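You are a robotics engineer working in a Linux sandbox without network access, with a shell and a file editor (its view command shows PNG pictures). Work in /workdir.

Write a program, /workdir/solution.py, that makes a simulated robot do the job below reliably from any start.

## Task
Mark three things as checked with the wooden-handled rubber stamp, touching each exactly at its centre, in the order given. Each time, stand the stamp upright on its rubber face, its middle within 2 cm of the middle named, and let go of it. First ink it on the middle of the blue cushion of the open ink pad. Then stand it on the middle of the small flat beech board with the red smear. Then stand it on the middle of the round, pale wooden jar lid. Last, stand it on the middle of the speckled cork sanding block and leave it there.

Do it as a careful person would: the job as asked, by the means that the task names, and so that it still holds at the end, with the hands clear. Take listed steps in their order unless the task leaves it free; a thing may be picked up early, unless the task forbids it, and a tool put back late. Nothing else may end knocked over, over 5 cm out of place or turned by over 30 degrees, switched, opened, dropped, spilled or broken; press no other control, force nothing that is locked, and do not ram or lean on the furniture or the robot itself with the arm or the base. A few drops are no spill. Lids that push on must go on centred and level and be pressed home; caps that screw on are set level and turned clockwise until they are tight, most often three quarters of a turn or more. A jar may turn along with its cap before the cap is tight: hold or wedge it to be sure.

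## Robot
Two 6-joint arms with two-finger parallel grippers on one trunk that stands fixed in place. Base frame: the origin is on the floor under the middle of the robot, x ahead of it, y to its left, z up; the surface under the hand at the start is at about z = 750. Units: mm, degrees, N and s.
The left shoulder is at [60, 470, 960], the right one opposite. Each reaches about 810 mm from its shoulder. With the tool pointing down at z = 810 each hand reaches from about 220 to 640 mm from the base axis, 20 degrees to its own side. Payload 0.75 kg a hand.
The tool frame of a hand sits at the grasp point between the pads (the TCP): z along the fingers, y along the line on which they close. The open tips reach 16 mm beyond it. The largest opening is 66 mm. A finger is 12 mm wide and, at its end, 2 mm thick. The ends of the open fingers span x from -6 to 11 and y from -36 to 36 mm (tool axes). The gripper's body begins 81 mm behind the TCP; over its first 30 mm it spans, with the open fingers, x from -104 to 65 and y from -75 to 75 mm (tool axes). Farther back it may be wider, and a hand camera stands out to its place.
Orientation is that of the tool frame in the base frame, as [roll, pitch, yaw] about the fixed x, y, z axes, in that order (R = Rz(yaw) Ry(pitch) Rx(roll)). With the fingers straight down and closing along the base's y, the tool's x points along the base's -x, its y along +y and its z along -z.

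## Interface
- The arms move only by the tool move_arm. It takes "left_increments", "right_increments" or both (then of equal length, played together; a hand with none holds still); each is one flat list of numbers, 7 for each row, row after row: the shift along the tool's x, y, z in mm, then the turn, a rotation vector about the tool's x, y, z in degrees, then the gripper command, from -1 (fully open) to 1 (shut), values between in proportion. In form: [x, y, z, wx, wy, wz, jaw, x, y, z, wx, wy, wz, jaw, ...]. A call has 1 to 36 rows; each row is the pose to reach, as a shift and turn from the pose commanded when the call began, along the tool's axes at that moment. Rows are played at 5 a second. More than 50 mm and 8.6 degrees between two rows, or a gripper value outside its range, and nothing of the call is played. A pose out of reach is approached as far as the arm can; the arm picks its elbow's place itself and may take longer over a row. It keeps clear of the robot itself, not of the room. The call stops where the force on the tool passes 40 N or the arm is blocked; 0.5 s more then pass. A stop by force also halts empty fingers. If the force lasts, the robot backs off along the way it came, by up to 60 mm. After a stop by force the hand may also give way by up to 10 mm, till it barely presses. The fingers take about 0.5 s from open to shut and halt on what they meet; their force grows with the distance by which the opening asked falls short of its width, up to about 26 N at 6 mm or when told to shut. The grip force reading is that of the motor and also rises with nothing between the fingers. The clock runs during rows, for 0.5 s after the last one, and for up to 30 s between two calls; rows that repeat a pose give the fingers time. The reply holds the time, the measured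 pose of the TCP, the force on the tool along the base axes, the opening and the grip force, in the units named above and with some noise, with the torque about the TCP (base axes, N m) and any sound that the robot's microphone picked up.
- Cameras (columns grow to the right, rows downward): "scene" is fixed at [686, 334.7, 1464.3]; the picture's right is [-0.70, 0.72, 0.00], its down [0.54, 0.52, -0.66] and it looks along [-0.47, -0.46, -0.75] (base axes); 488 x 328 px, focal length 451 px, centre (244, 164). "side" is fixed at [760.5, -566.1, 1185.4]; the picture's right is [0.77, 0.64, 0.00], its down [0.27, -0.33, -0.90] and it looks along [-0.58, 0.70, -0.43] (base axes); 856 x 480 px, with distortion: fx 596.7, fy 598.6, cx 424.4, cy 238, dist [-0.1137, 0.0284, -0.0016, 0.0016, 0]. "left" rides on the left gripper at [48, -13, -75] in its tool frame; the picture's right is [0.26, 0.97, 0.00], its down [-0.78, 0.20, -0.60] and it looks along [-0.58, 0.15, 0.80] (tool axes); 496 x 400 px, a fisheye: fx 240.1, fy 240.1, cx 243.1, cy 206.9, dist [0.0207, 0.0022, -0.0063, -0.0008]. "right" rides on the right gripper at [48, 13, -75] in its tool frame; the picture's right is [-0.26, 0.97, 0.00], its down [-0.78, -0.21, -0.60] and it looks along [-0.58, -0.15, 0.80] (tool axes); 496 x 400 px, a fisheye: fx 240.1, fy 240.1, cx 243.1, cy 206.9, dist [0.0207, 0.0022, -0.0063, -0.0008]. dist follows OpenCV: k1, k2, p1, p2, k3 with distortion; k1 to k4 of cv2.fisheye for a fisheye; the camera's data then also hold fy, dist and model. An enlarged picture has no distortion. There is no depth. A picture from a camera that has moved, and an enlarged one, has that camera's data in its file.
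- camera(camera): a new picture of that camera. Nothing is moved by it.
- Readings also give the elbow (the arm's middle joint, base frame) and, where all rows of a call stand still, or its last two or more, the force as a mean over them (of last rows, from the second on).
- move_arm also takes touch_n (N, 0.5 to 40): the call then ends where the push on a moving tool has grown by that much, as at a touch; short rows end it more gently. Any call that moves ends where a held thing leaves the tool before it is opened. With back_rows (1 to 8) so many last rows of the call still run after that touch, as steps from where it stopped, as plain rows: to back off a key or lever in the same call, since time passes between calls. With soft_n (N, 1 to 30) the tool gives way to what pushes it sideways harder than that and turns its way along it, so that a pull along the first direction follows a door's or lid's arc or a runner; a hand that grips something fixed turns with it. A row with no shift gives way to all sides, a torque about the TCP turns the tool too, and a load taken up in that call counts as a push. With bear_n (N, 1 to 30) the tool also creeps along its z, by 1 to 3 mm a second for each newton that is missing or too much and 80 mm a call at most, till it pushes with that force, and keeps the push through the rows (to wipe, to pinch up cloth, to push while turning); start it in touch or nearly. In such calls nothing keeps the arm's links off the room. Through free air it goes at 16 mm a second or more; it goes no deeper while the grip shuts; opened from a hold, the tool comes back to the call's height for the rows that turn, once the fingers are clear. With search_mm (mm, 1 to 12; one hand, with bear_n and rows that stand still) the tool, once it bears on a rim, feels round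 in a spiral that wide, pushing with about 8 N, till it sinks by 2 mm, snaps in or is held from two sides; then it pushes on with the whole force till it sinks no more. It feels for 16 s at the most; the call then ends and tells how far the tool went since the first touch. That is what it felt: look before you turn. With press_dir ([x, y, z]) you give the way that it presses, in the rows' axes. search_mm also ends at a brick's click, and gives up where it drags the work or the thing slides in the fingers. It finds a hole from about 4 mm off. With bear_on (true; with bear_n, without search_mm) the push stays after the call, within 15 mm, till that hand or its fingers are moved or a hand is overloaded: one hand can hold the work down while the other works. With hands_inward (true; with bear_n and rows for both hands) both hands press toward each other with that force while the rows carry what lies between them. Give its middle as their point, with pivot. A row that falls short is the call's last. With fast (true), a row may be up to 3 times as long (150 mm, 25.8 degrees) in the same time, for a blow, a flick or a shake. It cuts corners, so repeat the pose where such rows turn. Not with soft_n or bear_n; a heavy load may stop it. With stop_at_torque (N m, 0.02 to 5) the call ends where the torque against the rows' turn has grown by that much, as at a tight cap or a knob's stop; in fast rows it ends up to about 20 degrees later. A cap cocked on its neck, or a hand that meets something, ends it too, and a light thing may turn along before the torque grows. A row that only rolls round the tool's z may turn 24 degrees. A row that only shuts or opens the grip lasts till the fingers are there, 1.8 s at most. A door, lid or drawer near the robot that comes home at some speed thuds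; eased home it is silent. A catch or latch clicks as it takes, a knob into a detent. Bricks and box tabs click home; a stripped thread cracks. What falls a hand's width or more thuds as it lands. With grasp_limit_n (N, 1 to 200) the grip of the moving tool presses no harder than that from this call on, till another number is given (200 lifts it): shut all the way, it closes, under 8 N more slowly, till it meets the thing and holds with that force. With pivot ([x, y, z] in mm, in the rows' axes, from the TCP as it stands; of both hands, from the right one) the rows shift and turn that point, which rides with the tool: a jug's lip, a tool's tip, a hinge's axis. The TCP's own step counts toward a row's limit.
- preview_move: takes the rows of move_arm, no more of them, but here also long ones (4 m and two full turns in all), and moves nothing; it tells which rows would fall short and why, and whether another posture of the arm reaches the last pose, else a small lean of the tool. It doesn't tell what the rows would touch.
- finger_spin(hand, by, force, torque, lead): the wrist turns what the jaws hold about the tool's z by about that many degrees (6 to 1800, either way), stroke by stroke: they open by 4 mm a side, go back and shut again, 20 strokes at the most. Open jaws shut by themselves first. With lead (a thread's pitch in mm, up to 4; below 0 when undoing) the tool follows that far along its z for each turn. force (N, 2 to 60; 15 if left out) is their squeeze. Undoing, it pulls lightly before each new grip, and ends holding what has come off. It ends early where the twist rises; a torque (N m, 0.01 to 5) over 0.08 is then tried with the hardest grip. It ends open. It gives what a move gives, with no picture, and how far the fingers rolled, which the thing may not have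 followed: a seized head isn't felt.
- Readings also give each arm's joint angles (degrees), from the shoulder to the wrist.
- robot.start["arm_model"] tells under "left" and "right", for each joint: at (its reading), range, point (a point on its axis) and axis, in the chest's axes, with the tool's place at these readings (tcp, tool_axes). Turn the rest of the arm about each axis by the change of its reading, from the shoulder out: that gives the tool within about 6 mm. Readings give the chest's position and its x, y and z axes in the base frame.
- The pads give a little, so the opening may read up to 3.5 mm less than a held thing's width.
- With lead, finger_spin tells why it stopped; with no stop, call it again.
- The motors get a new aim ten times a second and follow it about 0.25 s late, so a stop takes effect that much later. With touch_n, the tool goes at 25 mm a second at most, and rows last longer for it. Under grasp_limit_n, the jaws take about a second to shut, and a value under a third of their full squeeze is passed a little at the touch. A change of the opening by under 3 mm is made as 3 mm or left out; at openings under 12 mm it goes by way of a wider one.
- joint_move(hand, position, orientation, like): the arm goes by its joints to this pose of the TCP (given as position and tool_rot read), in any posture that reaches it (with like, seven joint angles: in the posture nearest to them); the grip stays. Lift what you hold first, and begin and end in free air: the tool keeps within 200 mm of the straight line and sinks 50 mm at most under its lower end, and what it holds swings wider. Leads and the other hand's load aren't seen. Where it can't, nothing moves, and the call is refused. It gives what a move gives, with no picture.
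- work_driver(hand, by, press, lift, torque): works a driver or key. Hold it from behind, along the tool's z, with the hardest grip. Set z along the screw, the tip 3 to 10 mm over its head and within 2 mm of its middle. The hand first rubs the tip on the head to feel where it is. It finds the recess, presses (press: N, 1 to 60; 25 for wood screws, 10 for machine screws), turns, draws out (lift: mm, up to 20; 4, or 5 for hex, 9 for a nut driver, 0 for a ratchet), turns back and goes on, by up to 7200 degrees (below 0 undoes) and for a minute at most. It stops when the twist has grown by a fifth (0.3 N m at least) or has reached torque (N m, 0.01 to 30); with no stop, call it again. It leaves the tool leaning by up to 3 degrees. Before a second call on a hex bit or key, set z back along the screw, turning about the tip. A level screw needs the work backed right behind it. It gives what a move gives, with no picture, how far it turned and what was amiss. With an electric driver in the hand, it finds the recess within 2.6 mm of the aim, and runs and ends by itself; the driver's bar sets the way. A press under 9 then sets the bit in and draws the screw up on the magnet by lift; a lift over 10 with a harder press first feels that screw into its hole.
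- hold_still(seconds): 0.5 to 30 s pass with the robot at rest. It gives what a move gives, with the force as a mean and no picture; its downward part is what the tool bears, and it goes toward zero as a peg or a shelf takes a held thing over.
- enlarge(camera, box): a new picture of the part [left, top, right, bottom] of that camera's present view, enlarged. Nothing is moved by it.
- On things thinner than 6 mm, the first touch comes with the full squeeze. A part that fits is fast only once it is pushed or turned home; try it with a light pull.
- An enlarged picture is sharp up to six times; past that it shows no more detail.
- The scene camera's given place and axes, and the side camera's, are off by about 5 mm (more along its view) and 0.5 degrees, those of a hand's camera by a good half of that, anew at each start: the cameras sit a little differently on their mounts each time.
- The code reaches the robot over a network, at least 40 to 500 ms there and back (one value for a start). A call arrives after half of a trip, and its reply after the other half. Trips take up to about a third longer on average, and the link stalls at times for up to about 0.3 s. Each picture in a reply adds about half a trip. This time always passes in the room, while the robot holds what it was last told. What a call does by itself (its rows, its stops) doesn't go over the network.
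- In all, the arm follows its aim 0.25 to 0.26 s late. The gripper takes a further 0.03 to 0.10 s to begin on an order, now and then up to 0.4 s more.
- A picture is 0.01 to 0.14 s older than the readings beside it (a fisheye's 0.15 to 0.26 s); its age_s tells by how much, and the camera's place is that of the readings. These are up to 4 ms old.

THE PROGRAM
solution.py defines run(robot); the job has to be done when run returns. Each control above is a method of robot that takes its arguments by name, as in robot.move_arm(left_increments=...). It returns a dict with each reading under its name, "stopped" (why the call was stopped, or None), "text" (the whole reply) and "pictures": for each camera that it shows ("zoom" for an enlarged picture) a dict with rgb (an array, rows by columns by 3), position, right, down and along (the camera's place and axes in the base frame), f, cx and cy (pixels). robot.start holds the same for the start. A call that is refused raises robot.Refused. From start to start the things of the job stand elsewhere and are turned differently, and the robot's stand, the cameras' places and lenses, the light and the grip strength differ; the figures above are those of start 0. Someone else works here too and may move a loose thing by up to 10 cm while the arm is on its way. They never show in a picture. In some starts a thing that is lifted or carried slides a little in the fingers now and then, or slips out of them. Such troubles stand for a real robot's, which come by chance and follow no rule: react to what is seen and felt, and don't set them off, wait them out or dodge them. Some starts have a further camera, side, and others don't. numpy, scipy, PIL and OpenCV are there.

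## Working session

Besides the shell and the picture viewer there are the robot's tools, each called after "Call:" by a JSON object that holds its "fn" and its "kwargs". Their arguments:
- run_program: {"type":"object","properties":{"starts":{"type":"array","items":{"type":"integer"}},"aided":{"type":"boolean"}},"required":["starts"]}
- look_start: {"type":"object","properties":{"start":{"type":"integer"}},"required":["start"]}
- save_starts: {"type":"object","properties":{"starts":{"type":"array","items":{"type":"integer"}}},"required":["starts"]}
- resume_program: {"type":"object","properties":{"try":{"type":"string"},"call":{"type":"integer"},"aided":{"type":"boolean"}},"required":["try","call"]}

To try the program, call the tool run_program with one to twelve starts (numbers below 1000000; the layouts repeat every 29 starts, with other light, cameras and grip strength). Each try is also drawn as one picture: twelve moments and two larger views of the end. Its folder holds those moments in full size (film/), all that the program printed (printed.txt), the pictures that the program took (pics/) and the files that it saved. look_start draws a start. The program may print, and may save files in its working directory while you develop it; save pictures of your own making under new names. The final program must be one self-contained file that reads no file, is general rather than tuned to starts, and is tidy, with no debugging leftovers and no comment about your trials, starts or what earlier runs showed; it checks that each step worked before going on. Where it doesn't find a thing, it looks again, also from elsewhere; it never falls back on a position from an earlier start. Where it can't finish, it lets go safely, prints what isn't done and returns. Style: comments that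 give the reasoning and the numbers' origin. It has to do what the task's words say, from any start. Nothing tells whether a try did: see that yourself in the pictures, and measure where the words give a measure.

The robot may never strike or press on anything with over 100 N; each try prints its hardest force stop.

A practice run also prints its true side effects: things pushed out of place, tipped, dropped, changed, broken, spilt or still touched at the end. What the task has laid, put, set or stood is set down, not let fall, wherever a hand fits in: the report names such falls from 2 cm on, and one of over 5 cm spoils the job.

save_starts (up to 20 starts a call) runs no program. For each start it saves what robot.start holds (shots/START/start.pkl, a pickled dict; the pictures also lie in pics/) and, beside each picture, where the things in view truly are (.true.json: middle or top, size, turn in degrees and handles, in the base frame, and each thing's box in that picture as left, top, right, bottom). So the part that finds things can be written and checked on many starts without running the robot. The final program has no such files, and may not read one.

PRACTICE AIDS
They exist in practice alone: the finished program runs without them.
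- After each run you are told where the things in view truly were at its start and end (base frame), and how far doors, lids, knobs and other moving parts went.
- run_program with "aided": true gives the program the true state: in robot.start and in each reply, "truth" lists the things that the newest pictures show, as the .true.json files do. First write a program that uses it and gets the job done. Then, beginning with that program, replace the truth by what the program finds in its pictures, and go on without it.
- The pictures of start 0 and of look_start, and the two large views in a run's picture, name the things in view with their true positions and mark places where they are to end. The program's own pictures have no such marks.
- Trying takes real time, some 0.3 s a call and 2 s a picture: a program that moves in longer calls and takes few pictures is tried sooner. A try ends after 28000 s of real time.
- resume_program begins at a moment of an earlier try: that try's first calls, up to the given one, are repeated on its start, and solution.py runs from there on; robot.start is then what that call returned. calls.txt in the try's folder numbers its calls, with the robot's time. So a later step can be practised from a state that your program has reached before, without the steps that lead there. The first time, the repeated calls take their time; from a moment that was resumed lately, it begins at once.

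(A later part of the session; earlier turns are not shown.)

Call:
{"fn": "run_program", "kwargs": {"starts": [447189,721008,755316,769846,44383,654718,255012,131589,958728]}}

```text
start 447189: the program ran to its end; ended at 178 s after 117 calls; force stops 0; side effects: none; picture: runs/036_start447189/film.png
truly, at the start (base frame, mm): rubber stamp middle [321.0, 13.0, 789.0], turned -90.0 degrees; ink pad top [373.0, 209.0, 764.0], turned 116.0 degrees; beech base board middle [437.0, 40.0, 756.0], turned -92.0 degrees; lid middle [480.0, -110.0, 763.0], turned -90.0 degrees; sanding block middle [358.0, -116.0, 765.0], turned 70.0 degrees; ink pad middle [341.0, 193.0, 758.0], turned 116.0 degrees; long steel bolt middle [482.0, 260.0, 753.0], turned 50.0 degrees; large brass pulley middle [510.0, 190.0, 756.0], turned -82.0 degrees; sponge middle [370.0, -350.0, 766.0]; large brass pulley middle [555.0, 130.0, 756.0], turned -104.0 degrees; windmill sails middle [679.0, 180.0, 959.0], turned to -0.0 degrees (shut 0.0, open 360.0); wooden sorting tray middle [400.0, 430.0, 763.0], turned -90.0 degrees; kitchen scale tare button middle [624.0, -125.0, 769.0], slid to -0.0 (shut 0.0, open 2.0); green five-hole strip middle [605.0, 80.0, 750.0], turned -102.0 degrees; long steel bolt middle [338.0, 455.0, 757.0], turned -70.0 degrees; spray bottle trigger middle [740.0, -233.0, 975.0], turned to -0.0 degrees (shut 0.0, open 20.0)
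truly, at the end (base frame, mm): rubber stamp middle [362.0, -115.0, 819.0], turned -105.0 degrees; ink pad top [374.0, 209.0, 764.0], turned 116.0 degrees; beech base board middle [437.0, 40.0, 756.0], turned -92.0 degrees; lid middle [480.0, -110.0, 763.0], turned -90.0 degrees; sanding block middle [358.0, -116.0, 765.0], turned 70.0 degrees; sponge middle [370.0, -350.0, 766.0]; wooden sorting tray middle [400.0, 430.0, 763.0], turned -90.0 degrees; cleaning cloth middle [403.0, -504.0, 751.0], its own corners [[304.0, -411.0, 751.0], [308.0, -598.0, 751.0], [496.0, -595.0, 751.0], [492.0, -408.0, 751.0]], 100% lying open; square brass nut middle [335.0, 536.0, 755.0], turned -40.0 degrees; green five-hole strip middle [424.0, 519.0, 754.0], turned -82.0 degrees; ink pad middle [341.0, 193.0, 758.0], turned 116.0 degrees; red five-hole strip middle [452.0, 520.0, 754.0], turned -96.0 degrees; long steel bolt middle [482.0, 260.0, 753.0], turned 50.0 degrees; pick-up magnet middle [550.0, 490.0, 764.0], turned -90.0 degrees; oil dish middle [590.0, -400.0, 773.0], turned -90.0 degrees; large brass pulley middle [510.0, 190.0, 756.0], turned -82.0 degrees
truly, parts that move: windmill sails turns from 0 (shut) to 360 (open) degrees: -0 at the start, -0 to -0 on the way, -0 at the end; kitchen scale tare button slides from 0 (shut) to 2 (open) mm: -0 at the start, -0 to -0 on the way, -0 at the end; spray bottle trigger turns from 0 (shut) to 20 (open) degrees: -0 at the start, -0 to -0 on the way, -0 at the end; winding key turns from 0 (shut) to 360 (open) degrees: 0 at the start, 0 to 0 on the way, 0 at the end
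The stamp stands on the blue cushion, 3 mm from its middle.
The stamp stands on the beech board, 5 mm from its middle.
The stamp stands on the jar lid, 3 mm from its middle.
The stamp stands on the cork block, 3 mm from its middle.

start 721008: the program ran to its end; ended at 164 s after 125 calls; force stops 0; side effects: none; picture: runs/036_start721008/film.png
truly, at the start (base frame, mm): rubber stamp middle [373.0, 61.0, 789.0], turned -90.0 degrees; ink pad top [397.0, 233.0, 764.0], turned 79.0 degrees; beech base board middle [544.0, 80.0, 756.0], turned -98.0 degrees; lid middle [480.0, -60.0, 763.0], turned -90.0 degrees; sanding block middle [362.0, -73.0, 765.0], turned -94.0 degrees; ink pad middle [361.0, 240.0, 758.0], turned 79.0 degrees; sponge middle [370.0, -300.0, 766.0]; large brass pulley middle [510.0, 240.0, 756.0], turned -82.0 degrees; long steel bolt middle [482.0, 310.0, 753.0], turned 50.0 degrees; windmill sails middle [679.0, 230.0, 959.0], turned to -0.0 degrees (shut 0.0, open 360.0); large brass pulley middle [555.0, 180.0, 756.0], turned -104.0 degrees; green five-hole strip middle [605.0, 130.0, 750.0], turned -102.0 degrees; wooden sorting tray middle [400.0, 480.0, 763.0], turned -90.0 degrees; kitchen scale tare button middle [624.0, -75.0, 769.0], slid to -0.0 (shut 0.0, open 2.0); spray bottle trigger middle [740.0, -183.0, 975.0], turned to -0.0 degrees (shut 0.0, open 20.0); winding key middle [720.0, 167.0, 802.0], turned to 0.0 degrees (shut 0.0, open 360.0)
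truly, at the end (base frame, mm): rubber stamp middle [361.0, -73.0, 819.0], turned -94.0 degrees; ink pad top [397.0, 233.0, 764.0], turned 79.0 degrees; beech base board middle [544.0, 80.0, 756.0], turned -98.0 degrees; lid middle [480.0, -60.0, 763.0], turned -90.0 degrees; sanding block middle [362.0, -73.0, 765.0], turned -94.0 degrees; sponge middle [370.0, -300.0, 766.0]; cleaning cloth middle [403.0, -454.0, 751.0], its own corners [[304.0, -361.0, 751.0], [308.0, -548.0, 751.0], [496.0, -545.0, 751.0], [492.0, -358.0, 751.0]], 100% lying open; wooden sorting tray middle [400.0, 480.0, 763.0], turned -90.0 degrees; ink pad middle [361.0, 240.0, 758.0], turned 79.0 degrees; long steel bolt middle [482.0, 310.0, 753.0], turned 50.0 degrees; green five-hole strip middle [424.0, 569.0, 754.0], turned -82.0 degrees; large brass pulley middle [510.0, 240.0, 756.0], turned -82.0 degrees; red five-hole strip middle [452.0, 570.0, 754.0], turned -96.0 degrees; oil dish middle [590.0, -350.0, 773.0], turned -90.0 degrees; glass storage jar middle [598.0, -478.0, 807.0], turned 24.0 degrees; pick-up magnet middle [550.0, 540.0, 764.0], turned -90.0 degrees
truly, parts that move: windmill sails turns from 0 (shut) to 360 (open) degrees: -0 at the start, -0 to -0 on the way, -0 at the end; kitchen scale tare button slides from 0 (shut) to 2 (open) mm: -0 at the start, -0 to -0 on the way, -0 at the end; spray bottle trigger turns from 0 (shut) to 20 (open) degrees: -0 at the start, -0 to -0 on the way, -0 at the end; winding key turns from 0 (shut) to 360 (open) degrees: 0 at the start, 0 to 0 on the way, 0 at the end; brake lever turns from 0 (shut) to 30 (open) degrees: -0 at the start, -0 to -0 on the way, -0 at the end
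The stamp stands on the blue cushion, 4 mm from its middle.
The stamp stands on the beech board, 2 mm from its middle.
The stamp stands on the jar lid, 9 mm from its middle.
The stamp stands on the cork block, 2 mm from its middle.

start 755316: the program ran to its end; ended at 148 s after 121 calls; force stops 0; side effects: none; picture: runs/036_start755316/film.png
truly, at the start (base frame, mm): rubber stamp middle [378.0, -20.0, 789.0], turned -90.0 degrees; ink pad top [387.0, 70.0, 764.0], turned 2.0 degrees; beech base board middle [525.0, -15.0, 756.0], turned 178.0 degrees; lid middle [480.0, -160.0, 763.0], turned -90.0 degrees; sanding block middle [327.0, -130.0, 765.0], turned 32.0 degrees; ink pad middle [385.0, 106.0, 758.0], turned 2.0 degrees; large brass pulley middle [510.0, 140.0, 756.0], turned -82.0 degrees; sponge middle [370.0, -400.0, 766.0]; long steel bolt middle [482.0, 210.0, 753.0], turned 50.0 degrees; windmill sails middle [679.0, 130.0, 959.0], turned to -0.0 degrees (shut 0.0, open 360.0); large brass pulley middle [555.0, 80.0, 756.0], turned -104.0 degrees; kitchen scale tare button middle [624.0, -175.0, 769.0], slid to -0.0 (shut 0.0, open 2.0); spray bottle trigger middle [740.0, -283.0, 975.0], turned to -0.0 degrees (shut 0.0, open 20.0); green five-hole strip middle [605.0, 30.0, 750.0], turned -102.0 degrees; wooden sorting tray middle [400.0, 380.0, 763.0], turned -90.0 degrees; oil dish middle [590.0, -450.0, 773.0], turned -90.0 degrees
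truly, at the end (base frame, mm): rubber stamp middle [324.0, -131.0, 819.0], turned 18.0 degrees; ink pad top [387.0, 70.0, 764.0], turned 2.0 degrees; beech base board middle [525.0, -15.0, 756.0], turned 178.0 degrees; lid middle [480.0, -160.0, 763.0], turned -90.0 degrees; sanding block middle [327.0, -130.0, 765.0], turned 32.0 degrees; sponge middle [370.0, -400.0, 766.0]; long steel bolt middle [338.0, 405.0, 757.0], turned -70.0 degrees; wooden sorting tray middle [400.0, 380.0, 763.0], turned -90.0 degrees; green five-hole strip middle [424.0, 469.0, 754.0], turned -82.0 degrees; red five-hole strip middle [452.0, 470.0, 754.0], turned -96.0 degrees; cleaning cloth middle [403.0, -554.0, 751.0], its own corners [[304.0, -461.0, 751.0], [308.0, -648.0, 751.0], [496.0, -645.0, 751.0], [492.0, -458.0, 751.0]], 100% lying open; pick-up magnet middle [550.0, 440.0, 764.0], turned -90.0 degrees; long steel bolt middle [482.0, 210.0, 753.0], turned 50.0 degrees; green triangular bracket middle [455.0, 568.0, 756.0], turned -55.0 degrees; oil dish middle [590.0, -450.0, 773.0], turned -90.0 degrees; ink pad middle [385.0, 106.0, 758.0], turned 2.0 degrees
truly, parts that move: windmill sails turns from 0 (shut) to 360 (open) degrees: -0 at the start, -0 to -0 on the way, -0 at the end; kitchen scale tare button slides from 0 (shut) to 2 (open) mm: -0 at the start, -0 to -0 on the way, -0 at the end; spray bottle trigger turns from 0 (shut) to 20 (open) degrees: -0 at the start, -0 to -0 on the way, -0 at the end; brake lever turns from 0 (shut) to 30 (open) degrees: -0 at the start, -0 to -0 on the way, -0 at the end; winding key turns from 0 (shut) to 360 (open) degrees: 0 at the start, 0 to 0 on the way, 0 at the end
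The stamp stands on the blue cushion, 6 mm from its middle.
The stamp stands on the beech board, 2 mm from its middle.
The stamp stands on the jar lid, 1 mm from its middle.
The stamp stands on the cork block, 3 mm from its middle.

start 769846: the program ran to its end; ended at 133 s after 117 calls; force stops 0; side effects: none; picture: runs/036_start769846/film.png
truly, at the start (base frame, mm): rubber stamp middle [301.0, 98.0, 789.0], turned -90.0 degrees; ink pad top [341.0, 212.0, 764.0], turned 97.0 degrees; beech base board middle [456.0, 37.0, 756.0], turned -165.0 degrees; lid middle [430.0, -110.0, 763.0], turned -90.0 degrees; sanding block middle [296.0, -169.0, 765.0], turned 86.0 degrees; windmill sails middle [629.0, 180.0, 959.0], turned to -0.0 degrees (shut 0.0, open 360.0); ink pad middle [305.0, 208.0, 758.0], turned 97.0 degrees; long steel bolt middle [432.0, 260.0, 753.0], turned 50.0 degrees; large brass pulley middle [460.0, 190.0, 756.0], turned -82.0 degrees; large brass pulley middle [505.0, 130.0, 756.0], turned -104.0 degrees; sponge middle [320.0, -350.0, 766.0]; wooden sorting tray middle [350.0, 430.0, 763.0], turned -90.0 degrees; kitchen scale tare button middle [574.0, -125.0, 769.0], slid to -0.0 (shut 0.0, open 2.0); green five-hole strip middle [555.0, 80.0, 750.0], turned -102.0 degrees; long steel bolt middle [288.0, 455.0, 757.0], turned -70.0 degrees; spray bottle trigger middle [690.0, -233.0, 975.0], turned to -0.0 degrees (shut 0.0, open 20.0)
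truly, at the end (base frame, mm): rubber stamp middle [295.0, -170.0, 819.0], turned -99.0 degrees; ink pad top [341.0, 212.0, 764.0], turned 97.0 degrees; beech base board middle [456.0, 37.0, 756.0], turned -165.0 degrees; lid middle [430.0, -110.0, 763.0], turned -90.0 degrees; sanding block middle [296.0, -169.0, 765.0], turned 86.0 degrees; sponge middle [320.0, -350.0, 766.0]; wooden sorting tray middle [350.0, 430.0, 763.0], turned -90.0 degrees; cleaning cloth middle [353.0, -504.0, 751.0], its own corners [[254.0, -410.0, 751.0], [258.0, -598.0, 751.0], [446.0, -595.0, 751.0], [442.0, -408.0, 751.0]], 100% lying open; green five-hole strip middle [374.0, 519.0, 754.0], turned -82.0 degrees; long steel bolt middle [432.0, 260.0, 753.0], turned 50.0 degrees; red five-hole strip middle [402.0, 520.0, 754.0], turned -96.0 degrees; ink pad middle [305.0, 208.0, 758.0], turned 97.0 degrees; oil dish middle [540.0, -400.0, 773.0], turned -90.0 degrees; large brass pulley middle [460.0, 190.0, 756.0], turned -82.0 degrees; windmill sails middle [629.0, 180.0, 959.0], turned to -0.0 degrees (shut 0.0, open 360.0); spray bottle trigger middle [690.0, -233.0, 975.0], turned to -0.0 degrees (shut 0.0, open 20.0)
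truly, parts that move: windmill sails turns from 0 (shut) to 360 (open) degrees: -0 at the start, -0 to -0 on the way, -0 at the end; kitchen scale tare button slides from 0 (shut) to 2 (open) mm: -0 at the start, -0 to -0 on the way, -0 at the end; spray bottle trigger turns from 0 (shut) to 20 (open) degrees: -0 at the start, -0 to -0 on the way, -0 at the end; winding key turns from 0 (shut) to 360 (open) degrees: 0 at the start, 0 to 0 on the way, 0 at the end; brake lever turns from 0 (shut) to 30 (open) degrees: -0 at the start, -0 to -0 on the way, -0 at the end; hoist lead screw turns from 0 (shut) to 360 (open) degrees: -0 at the start, -0 to -0 on the way, -0 at the end
The stamp stands on the blue cushion, 3 mm from its middle.
The stamp stands on the beech board, 4 mm from its middle.
The stamp stands on the jar lid, 3 mm from its middle.
The stamp stands on the cork block, 2 mm from its middle.

start 44383: the program ran to its end; ended at 150 s after 124 calls; force stops 0; side effects: none; picture: runs/036_start44383/film.png
truly, at the start (base frame, mm): rubber stamp middle [347.0, -36.0, 789.0], turned -90.0 degrees; ink pad top [455.0, 178.0, 764.0], turned 68.0 degrees; beech base board middle [482.0, 41.0, 756.0], turned -161.0 degrees; lid middle [530.0, -110.0, 763.0], turned -90.0 degrees; sanding block middle [376.0, -202.0, 765.0], turned 79.0 degrees; ink pad middle [421.0, 192.0, 758.0], turned 68.0 degrees; large brass pulley middle [560.0, 190.0, 756.0], turned -82.0 degrees; large brass pulley middle [605.0, 130.0, 756.0], turned -104.0 degrees; windmill sails middle [729.0, 180.0, 959.0], turned to -0.0 degrees (shut 0.0, open 360.0); sponge middle [420.0, -350.0, 766.0]; green five-hole strip middle [655.0, 80.0, 750.0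], turned -102.0 degrees; wooden sorting tray middle [450.0, 430.0, 763.0], turned -90.0 degrees
truly, at the end (base frame, mm): rubber stamp middle [376.0, -206.0, 819.0], turned -116.0 degrees; ink pad top [455.0, 178.0, 764.0], turned 68.0 degrees; beech base board middle [482.0, 41.0, 756.0], turned -161.0 degrees; lid middle [530.0, -110.0, 763.0], turned -90.0 degrees; sanding block middle [376.0, -202.0, 765.0], turned 79.0 degrees; sponge middle [420.0, -350.0, 766.0]; wooden sorting tray middle [450.0, 430.0, 763.0], turned -90.0 degrees; square brass nut middle [385.0, 536.0, 755.0], turned -40.0 degrees; cleaning cloth middle [453.0, -504.0, 751.0], its own corners [[354.0, -411.0, 751.0], [358.0, -598.0, 751.0], [546.0, -595.0, 751.0], [542.0, -408.0, 751.0]], 100% lying open; square brass nut middle [392.0, 545.0, 755.0], turned -80.0 degrees; green five-hole strip middle [474.0, 519.0, 754.0], turned -82.0 degrees; red five-hole strip middle [502.0, 520.0, 754.0], turned -96.0 degrees; ink pad middle [421.0, 192.0, 758.0], turned 68.0 degrees; long steel bolt middle [532.0, 260.0, 753.0], turned 50.0 degrees; pick-up magnet middle [600.0, 490.0, 764.0], turned -90.0 degrees; oil dish middle [640.0, -400.0, 773.0], turned -90.0 degrees
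truly, parts that move: windmill sails turns from 0 (shut) to 360 (open) degrees: -0 at the start, -0 to -0 on the way, -0 at the end; winding key turns from 0 (shut) to 360 (open) degrees: 0 at the start, 0 to 0 on the way, 0 at the end; kitchen scale tare button slides from 0 (shut) to 2 (open) mm: -0 at the start, -0 to -0 on the way, -0 at the end; brake lever turns from 0 (shut) to 30 (open) degrees: -0 at the start, -0 to -0 on the way, -0 at the end; spray bottle trigger turns from 0 (shut) to 20 (open) degrees: -0 at the start, -0 to -0 on the way, -0 at the end
The stamp stands on the blue cushion, 8 mm from its middle.
The stamp stands on the beech board, 5 mm from its middle.
The stamp stands on the jar lid, 3 mm from its middle.
The stamp stands on the cork block, 2 mm from its middle.

start 654718: the program ran to its end; ended at 170 s after 113 calls; force stops 0; side effects: none; picture: runs/036_start654718/film.png
truly, at the start (base frame, mm): rubber stamp middle [321.0, 0.0, 789.0], turned -90.0 degrees; ink pad top [404.0, 116.0, 764.0], turned 91.0 degrees; beech base board middle [444.0, -10.0, 756.0], turned 14.0 degrees; lid middle [480.0, -160.0, 763.0], turned -90.0 degrees; sanding block middle [333.0, -164.0, 765.0], turned 99.0 degrees; ink pad middle [368.0, 116.0, 758.0], turned 91.0 degrees; large brass pulley middle [510.0, 140.0, 756.0], turned -82.0 degrees; long steel bolt middle [482.0, 210.0, 753.0], turned 50.0 degrees; large brass pulley middle [555.0, 80.0, 756.0], turned -104.0 degrees; sponge middle [370.0, -400.0, 766.0]; windmill sails middle [679.0, 130.0, 959.0], turned to -0.0 degrees (shut 0.0, open 360.0); green five-hole strip middle [605.0, 30.0, 750.0], turned -102.0 degrees; kitchen scale tare button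 middle [624.0, -175.0, 769.0], slid to -0.0 (shut 0.0, open 2.0); spray bottle trigger middle [740.0, -283.0, 975.0], turned to -0.0 degrees (shut 0.0, open 20.0); wooden sorting tray middle [400.0, 380.0, 763.0], turned -90.0 degrees; long steel bolt middle [338.0, 405.0, 757.0], turned -70.0 degrees
truly, at the end (base frame, mm): rubber stamp middle [336.0, -166.0, 819.0], turned -84.0 degrees; ink pad top [404.0, 116.0, 764.0], turned 91.0 degrees; beech base board middle [444.0, -10.0, 756.0], turned 14.0 degrees; lid middle [480.0, -160.0, 763.0], turned -90.0 degrees; sanding block middle [333.0, -164.0, 765.0], turned 99.0 degrees; sponge middle [370.0, -400.0, 766.0]; wooden sorting tray middle [400.0, 380.0, 763.0], turned -90.0 degrees; cleaning cloth middle [403.0, -554.0, 751.0], its own corners [[304.0, -461.0, 751.0], [308.0, -648.0, 751.0], [496.0, -645.0, 751.0], [492.0, -458.0, 751.0]], 100% lying open; long steel bolt middle [482.0, 210.0, 753.0], turned 50.0 degrees; oil dish middle [590.0, -450.0, 773.0], turned -90.0 degrees; ink pad middle [368.0, 116.0, 758.0], turned 91.0 degrees; large brass pulley middle [510.0, 140.0, 756.0], turned -82.0 degrees; spray bottle trigger middle [740.0, -283.0, 975.0], turned to -0.0 degrees (shut 0.0, open 20.0); kitchen scale tare button middle [624.0, -175.0, 769.0], slid to -0.0 (shut 0.0, open 2.0); windmill sails middle [679.0, 130.0, 959.0], turned to -0.0 degrees (shut 0.0, open 360.0); spray bottle middle [740.0, -320.0, 885.0], turned -90.0 degrees
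truly, parts that move: windmill sails turns from 0 (shut) to 360 (open) degrees: -0 at the start, -0 to -0 on the way, -0 at the end; kitchen scale tare button slides from 0 (shut) to 2 (open) mm: -0 at the start, -0 to -0 on the way, -0 at the end; spray bottle trigger turns from 0 (shut) to 20 (open) degrees: -0 at the start, -0 to -0 on the way, -0 at the end; winding key turns from 0 (shut) to 360 (open) degrees: 0 at the start, 0 to 0 on the way, 0 at the end; brake lever turns from 0 (shut) to 30 (open) degrees: -0 at the start, -0 to -0 on the way, -0 at the end; hoist lead screw turns from 0 (shut) to 360 (open) degrees: -0 at the start, -0 to -0 on the way, -0 at the end; hoist drive shaft turns from 0 (shut) to 360 (open) degrees: -0 at the start, -0 to -0 on the way, -0 at the end
The stamp stands on the blue cushion, 2 mm from its middle.
The stamp stands on the beech board, 6 mm from its middle.
The stamp stands on the jar lid, 1 mm from its middle.
The stamp stands on the cork block, 7 mm from its middle.

start 255012: the program ran to its end; ended at 182 s after 130 calls; force stops 0; side effects: none; picture: runs/036_start255012/film.png
truly, at the start (base frame, mm): rubber stamp middle [381.0, -30.0, 789.0], turned -90.0 degrees; ink pad top [399.0, 190.0, 764.0], turned -91.0 degrees; beech base board middle [486.0, 46.0, 756.0], turned -26.0 degrees; lid middle [530.0, -110.0, 763.0], turned -90.0 degrees; sanding block middle [388.0, -162.0, 765.0], turned -75.0 degrees; sponge middle [420.0, -350.0, 766.0]; ink pad middle [435.0, 189.0, 758.0], turned -91.0 degrees; kitchen scale tare button middle [674.0, -125.0, 769.0], slid to -0.0 (shut 0.0, open 2.0); oil dish middle [640.0, -400.0, 773.0], turned -90.0 degrees; cleaning cloth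 middle [453.0, -504.0, 751.0], its own corners [[354.0, -410.0, 751.0], [358.0, -598.0, 751.0], [546.0, -595.0, 751.0], [542.0, -407.0, 751.0]], 100% lying open; large brass pulley middle [560.0, 190.0, 756.0], turned -82.0 degrees; long steel bolt middle [532.0, 260.0, 753.0], turned 50.0 degrees; large brass pulley middle [605.0, 130.0, 756.0], turned -104.0 degrees; spray bottle trigger middle [790.0, -233.0, 975.0], turned to -0.0 degrees (shut 0.0, open 20.0); spray bottle middle [790.0, -270.0, 885.0], turned -90.0 degrees; windmill sails middle [729.0, 180.0, 959.0], turned to -0.0 degrees (shut 0.0, open 360.0)
truly, at the end (base frame, mm): rubber stamp middle [392.0, -163.0, 819.0], turned -87.0 degrees; ink pad top [399.0, 190.0, 764.0], turned -91.0 degrees; beech base board middle [486.0, 46.0, 756.0], turned -26.0 degrees; lid middle [530.0, -110.0, 763.0], turned -90.0 degrees; sanding block middle [388.0, -162.0, 765.0], turned -75.0 degrees; sponge middle [420.0, -350.0, 766.0]; wooden sorting tray middle [450.0, 430.0, 763.0], turned -90.0 degrees; cleaning cloth middle [453.0, -504.0, 751.0], its own corners [[354.0, -410.0, 751.0], [358.0, -598.0, 751.0], [546.0, -595.0, 751.0], [542.0, -407.0, 751.0]], 100% lying open; green five-hole strip middle [474.0, 519.0, 754.0], turned -82.0 degrees; ink pad middle [435.0, 189.0, 758.0], turned -91.0 degrees; long steel bolt middle [532.0, 260.0, 753.0], turned 50.0 degrees; pick-up magnet middle [600.0, 490.0, 764.0], turned -90.0 degrees; oil dish middle [640.0, -400.0, 773.0], turned -90.0 degrees; large brass pulley middle [560.0, 190.0, 756.0], turned -82.0 degrees; windmill sails middle [729.0, 180.0, 959.0], turned to -0.0 degrees (shut 0.0, open 360.0); large brass pulley middle [605.0, 130.0, 756.0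], turned -104.0 degrees
truly, parts that move: kitchen scale tare button slides from 0 (shut) to 2 (open) mm: -0 at the start, -0 to -0 on the way, -0 at the end; spray bottle trigger turns from 0 (shut) to 20 (open) degrees: -0 at the start, -0 to -0 on the way, -0 at the end; windmill sails turns from 0 (shut) to 360 (open) degrees: -0 at the start, -0 to -0 on the way, -0 at the end; winding key turns from 0 (shut) to 360 (open) degrees: 0 at the start, 0 to 0 on the way, 0 at the end
The stamp stands on the blue cushion, 1 mm from its middle.
The stamp stands on the beech board, 5 mm from its middle.
The stamp stands on the jar lid, 2 mm from its middle.
The stamp stands on the cork block, 2 mm from its middle.

start 131589: the program ran to its end; ended at 171 s after 119 calls; force stops 0; side effects: none; picture: runs/036_start131589/film.png
truly, at the start (base frame, mm): rubber stamp middle [391.0, -33.0, 789.0], turned -90.0 degrees; ink pad top [457.0, 131.0, 764.0], turned 131.0 degrees; beech base board middle [536.0, -44.0, 756.0], turned 16.0 degrees; lid middle [530.0, -160.0, 763.0], turned -90.0 degrees; sanding block middle [379.0, -150.0, 765.0], turned -72.0 degrees; sponge middle [420.0, -400.0, 766.0]; ink pad middle [430.0, 107.0, 758.0], turned 131.0 degrees; kitchen scale tare button middle [674.0, -175.0, 769.0], slid to -0.0 (shut 0.0, open 2.0); long steel bolt middle [532.0, 210.0, 753.0], turned 50.0 degrees; large brass pulley middle [560.0, 140.0, 756.0], turned -82.0 degrees; spray bottle trigger middle [790.0, -283.0, 975.0], turned to -0.0 degrees (shut 0.0, open 20.0); oil dish middle [640.0, -450.0, 773.0], turned -90.0 degrees; large brass pulley middle [605.0, 80.0, 756.0], turned -104.0 degrees; spray bottle middle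 [790.0, -320.0, 885.0], turned -90.0 degrees; wooden sorting tray middle [450.0, 380.0, 763.0], turned -90.0 degrees; cleaning cloth middle [453.0, -554.0, 751.0], its own corners [[354.0, -460.0, 751.0], [358.0, -648.0, 751.0], [546.0, -645.0, 751.0], [542.0, -457.0, 751.0]], 100% lying open
truly, at the end (base frame, mm): rubber stamp middle [384.0, -149.0, 819.0], turned -70.0 degrees; ink pad top [457.0, 131.0, 764.0], turned 131.0 degrees; beech base board middle [536.0, -44.0, 756.0], turned 16.0 degrees; lid middle [530.0, -160.0, 763.0], turned -90.0 degrees; sanding block middle [379.0, -150.0, 765.0], turned -72.0 degrees; sponge middle [420.0, -400.0, 766.0]; wooden sorting tray middle [450.0, 380.0, 763.0], turned -90.0 degrees; cleaning cloth middle [453.0, -554.0, 751.0], its own corners [[354.0, -460.0, 751.0], [358.0, -648.0, 751.0], [546.0, -645.0, 751.0], [542.0, -457.0, 751.0]], 100% lying open; pick-up magnet middle [600.0, 440.0, 764.0], turned -90.0 degrees; ink pad middle [430.0, 107.0, 758.0], turned 131.0 degrees; oil dish middle [640.0, -450.0, 773.0], turned -90.0 degrees; large brass pulley middle [560.0, 140.0, 756.0], turned -82.0 degrees; cardboard divider middle [344.0, 746.0, 792.0], turned 156.0 degrees; red seven-hole strip middle [635.0, 555.0, 750.0], turned -32.0 degrees
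truly, parts that move: kitchen scale tare button slides from 0 (shut) to 2 (open) mm: -0 at the start, -0 to -0 on the way, -0 at the end; spray bottle trigger turns from 0 (shut) to 20 (open) degrees: -0 at the start, -0 to -0 on the way, -0 at the end; windmill sails turns from 0 (shut) to 360 (open) degrees: -0 at the start, -0 to -0 on the way, -0 at the end; winding key turns from 0 (shut) to 360 (open) degrees: 0 at the start, 0 to 0 on the way, 0 at the end; brake lever turns from 0 (shut) to 30 (open) degrees: -0 at the start, -0 to -0 on the way, -0 at the end
The stamp stands on the blue cushion, 1 mm from its middle.
The stamp stands on the beech board, 6 mm from its middle.
The stamp stands on the jar lid, 1 mm from its middle.
The stamp stands on the cork block, 4 mm from its middle.

start 958728: the program ran to its end; ended at 144 s after 117 calls; force stops 0; side effects: none; picture: runs/036_start958728/film.png
truly, at the start (base frame, mm): rubber stamp middle [292.0, 104.0, 789.0], turned -90.0 degrees; ink pad top [373.0, 240.0, 764.0], turned 77.0 degrees; beech base board middle [513.0, 77.0, 756.0], turned -34.0 degrees; lid middle [480.0, -60.0, 763.0], turned -90.0 degrees; sanding block middle [332.0, -148.0, 765.0], turned 41.0 degrees; sponge middle [370.0, -300.0, 766.0]; ink pad middle [338.0, 248.0, 758.0], turned 77.0 degrees; windmill sails middle [679.0, 230.0, 959.0], turned to -0.0 degrees (shut 0.0, open 360.0); long steel bolt middle [482.0, 310.0, 753.0], turned 50.0 degrees; large brass pulley middle [510.0, 240.0, 756.0], turned -82.0 degrees; kitchen scale tare button middle [624.0, -75.0, 769.0], slid to -0.0 (shut 0.0, open 2.0); large brass pulley middle [555.0, 180.0, 756.0], turned -104.0 degrees; wooden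 sorting tray middle [400.0, 480.0, 763.0], turned -90.0 degrees; green five-hole strip middle [605.0, 130.0, 750.0], turned -102.0 degrees; spray bottle trigger middle [740.0, -183.0, 975.0], turned to -0.0 degrees (shut 0.0, open 20.0); oil dish middle [590.0, -350.0, 773.0], turned -90.0 degrees
truly, at the end (base frame, mm): rubber stamp middle [331.0, -148.0, 819.0], turned -113.0 degrees; ink pad top [373.0, 240.0, 764.0], turned 77.0 degrees; beech base board middle [513.0, 77.0, 756.0], turned -34.0 degrees; lid middle [480.0, -60.0, 763.0], turned -90.0 degrees; sanding block middle [332.0, -148.0, 765.0], turned 41.0 degrees; sponge middle [370.0, -300.0, 766.0]; cleaning cloth middle [403.0, -454.0, 751.0], its own corners [[304.0, -360.0, 751.0], [308.0, -548.0, 751.0], [496.0, -545.0, 751.0], [492.0, -357.0, 751.0]], 100% lying open; wooden sorting tray middle [400.0, 480.0, 763.0], turned -90.0 degrees; ink pad middle [338.0, 248.0, 758.0], turned 77.0 degrees; long steel bolt middle [482.0, 310.0, 753.0], turned 50.0 degrees; large brass pulley middle [510.0, 240.0, 756.0], turned -82.0 degrees; oil dish middle [590.0, -350.0, 773.0], turned -90.0 degrees; pick-up magnet middle [550.0, 540.0, 764.0], turned -90.0 degrees; windmill sails middle [679.0, 230.0, 959.0], turned to -0.0 degrees (shut 0.0, open 360.0); glass storage jar middle [630.0, -508.0, 807.0], turned 150.0 degrees; large brass pulley middle [555.0, 180.0, 756.0], turned -104.0 degrees
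truly, parts that move: windmill sails turns from 0 (shut) to 360 (open) degrees: -0 at the start, -0 to -0 on the way, -0 at the end; kitchen scale tare button slides from 0 (shut) to 2 (open) mm: -0 at the start, -0 to -0 on the way, -0 at the end; spray bottle trigger turns from 0 (shut) to 20 (open) degrees: -0 at the start, -0 to -0 on the way, -0 at the end; winding key turns from 0 (shut) to 360 (open) degrees: 0 at the start, 0 to 0 on the way, 0 at the end; brake lever turns from 0 (shut) to 30 (open) degrees: -0 at the start, -0 to -0 on the way, -0 at the end
The stamp stands on the blue cushion, 4 mm from its middle.
The stamp stands on the beech board, 3 mm from its middle.
The stamp stands on the jar lid, 6 mm from its middle.
The stamp stands on the cork block, 4 mm from its middle.
```

```bash
cd /workdir && python3 dev/released.py 035 && cp dev/v.png dev/v35.png && python3 dev/released.py 036 && cp dev/v.png dev/v36.png; cmp solution.py dev/main.py && cmp solution.py runs/036_start958728/solution.py && cmp solution.py runs/034_start27831/solution.py && echo "final file = tested file"; grep -nE "open\(|pickle|truth|imwrite|import " solution.py; grep -h -v "^The stamp stands" runs/03[456]_*/printed.txt
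```

```text
/workdir/runs/035_start125053 4
/workdir/runs/035_start161563 4
/workdir/runs/035_start27669 4
/workdir/runs/035_start319993 4
/workdir/runs/035_start332435 4
/workdir/runs/035_start389153 4
/workdir/runs/035_start433667 4
/workdir/runs/035_start594442 4
/workdir/runs/035_start881432 4
/workdir/runs/036_start131589 4
/workdir/runs/036_start255012 4
/workdir/runs/036_start44383 4
/workdir/runs/036_start447189 4
/workdir/runs/036_start654718 4
/workdir/runs/036_start721008 4
/workdir/runs/036_start755316 4
/workdir/runs/036_start769846 4
/workdir/runs/036_start958728 4
final file = tested file
12:import cv2
13:import numpy as np
14:from scipy.spatial.transform import Rotation as Rot
Setback at the blue cushion: the stamp isn't where it was.
```

View /workdir/dev/v35.png

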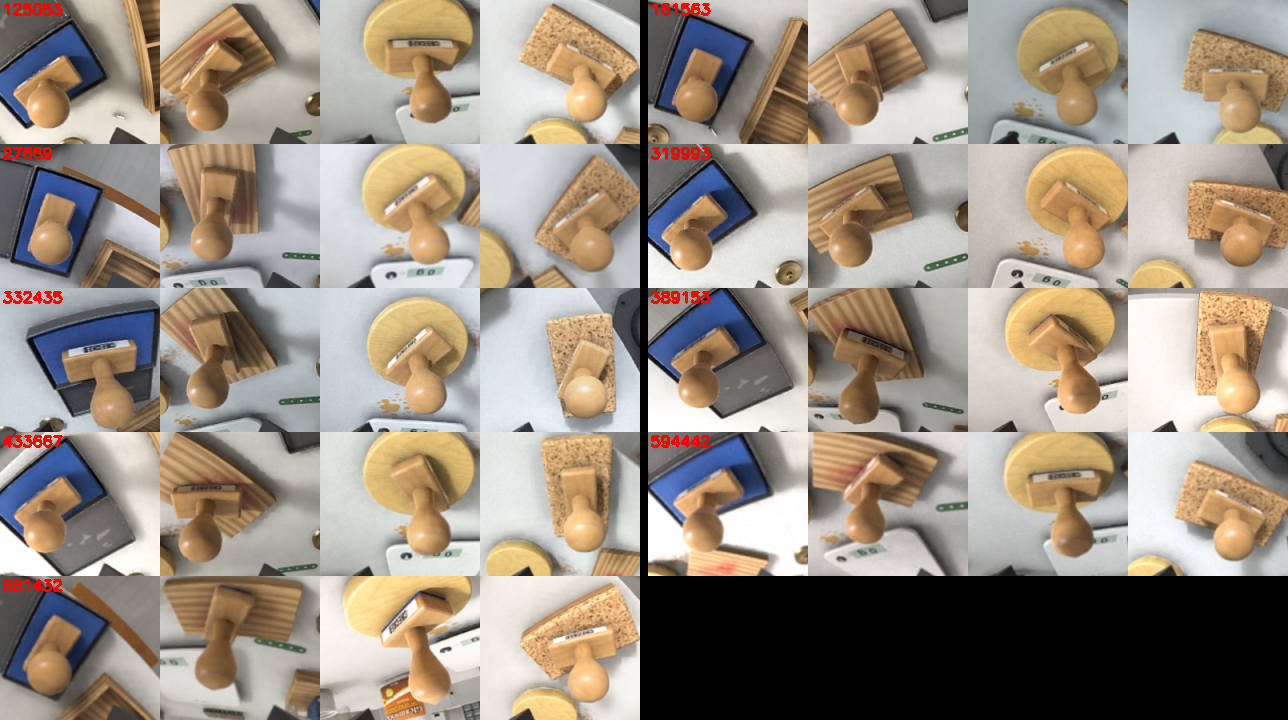

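View /workdir/dev/v36.png

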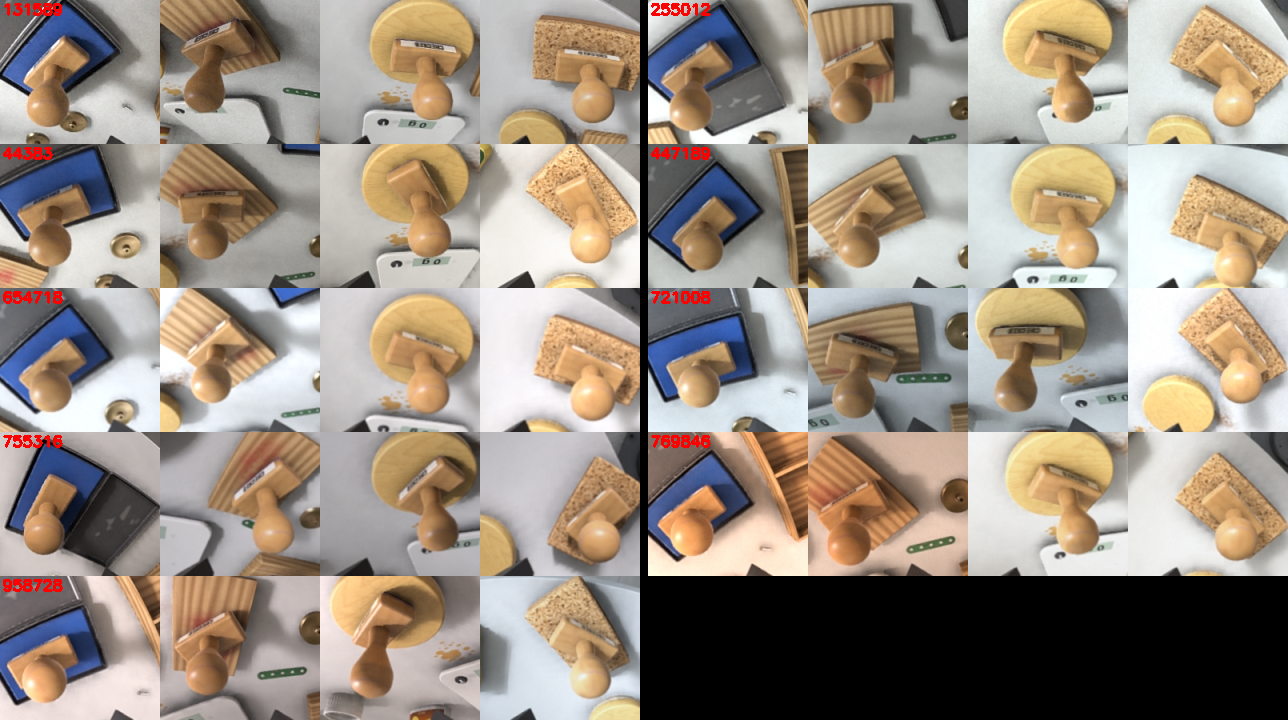

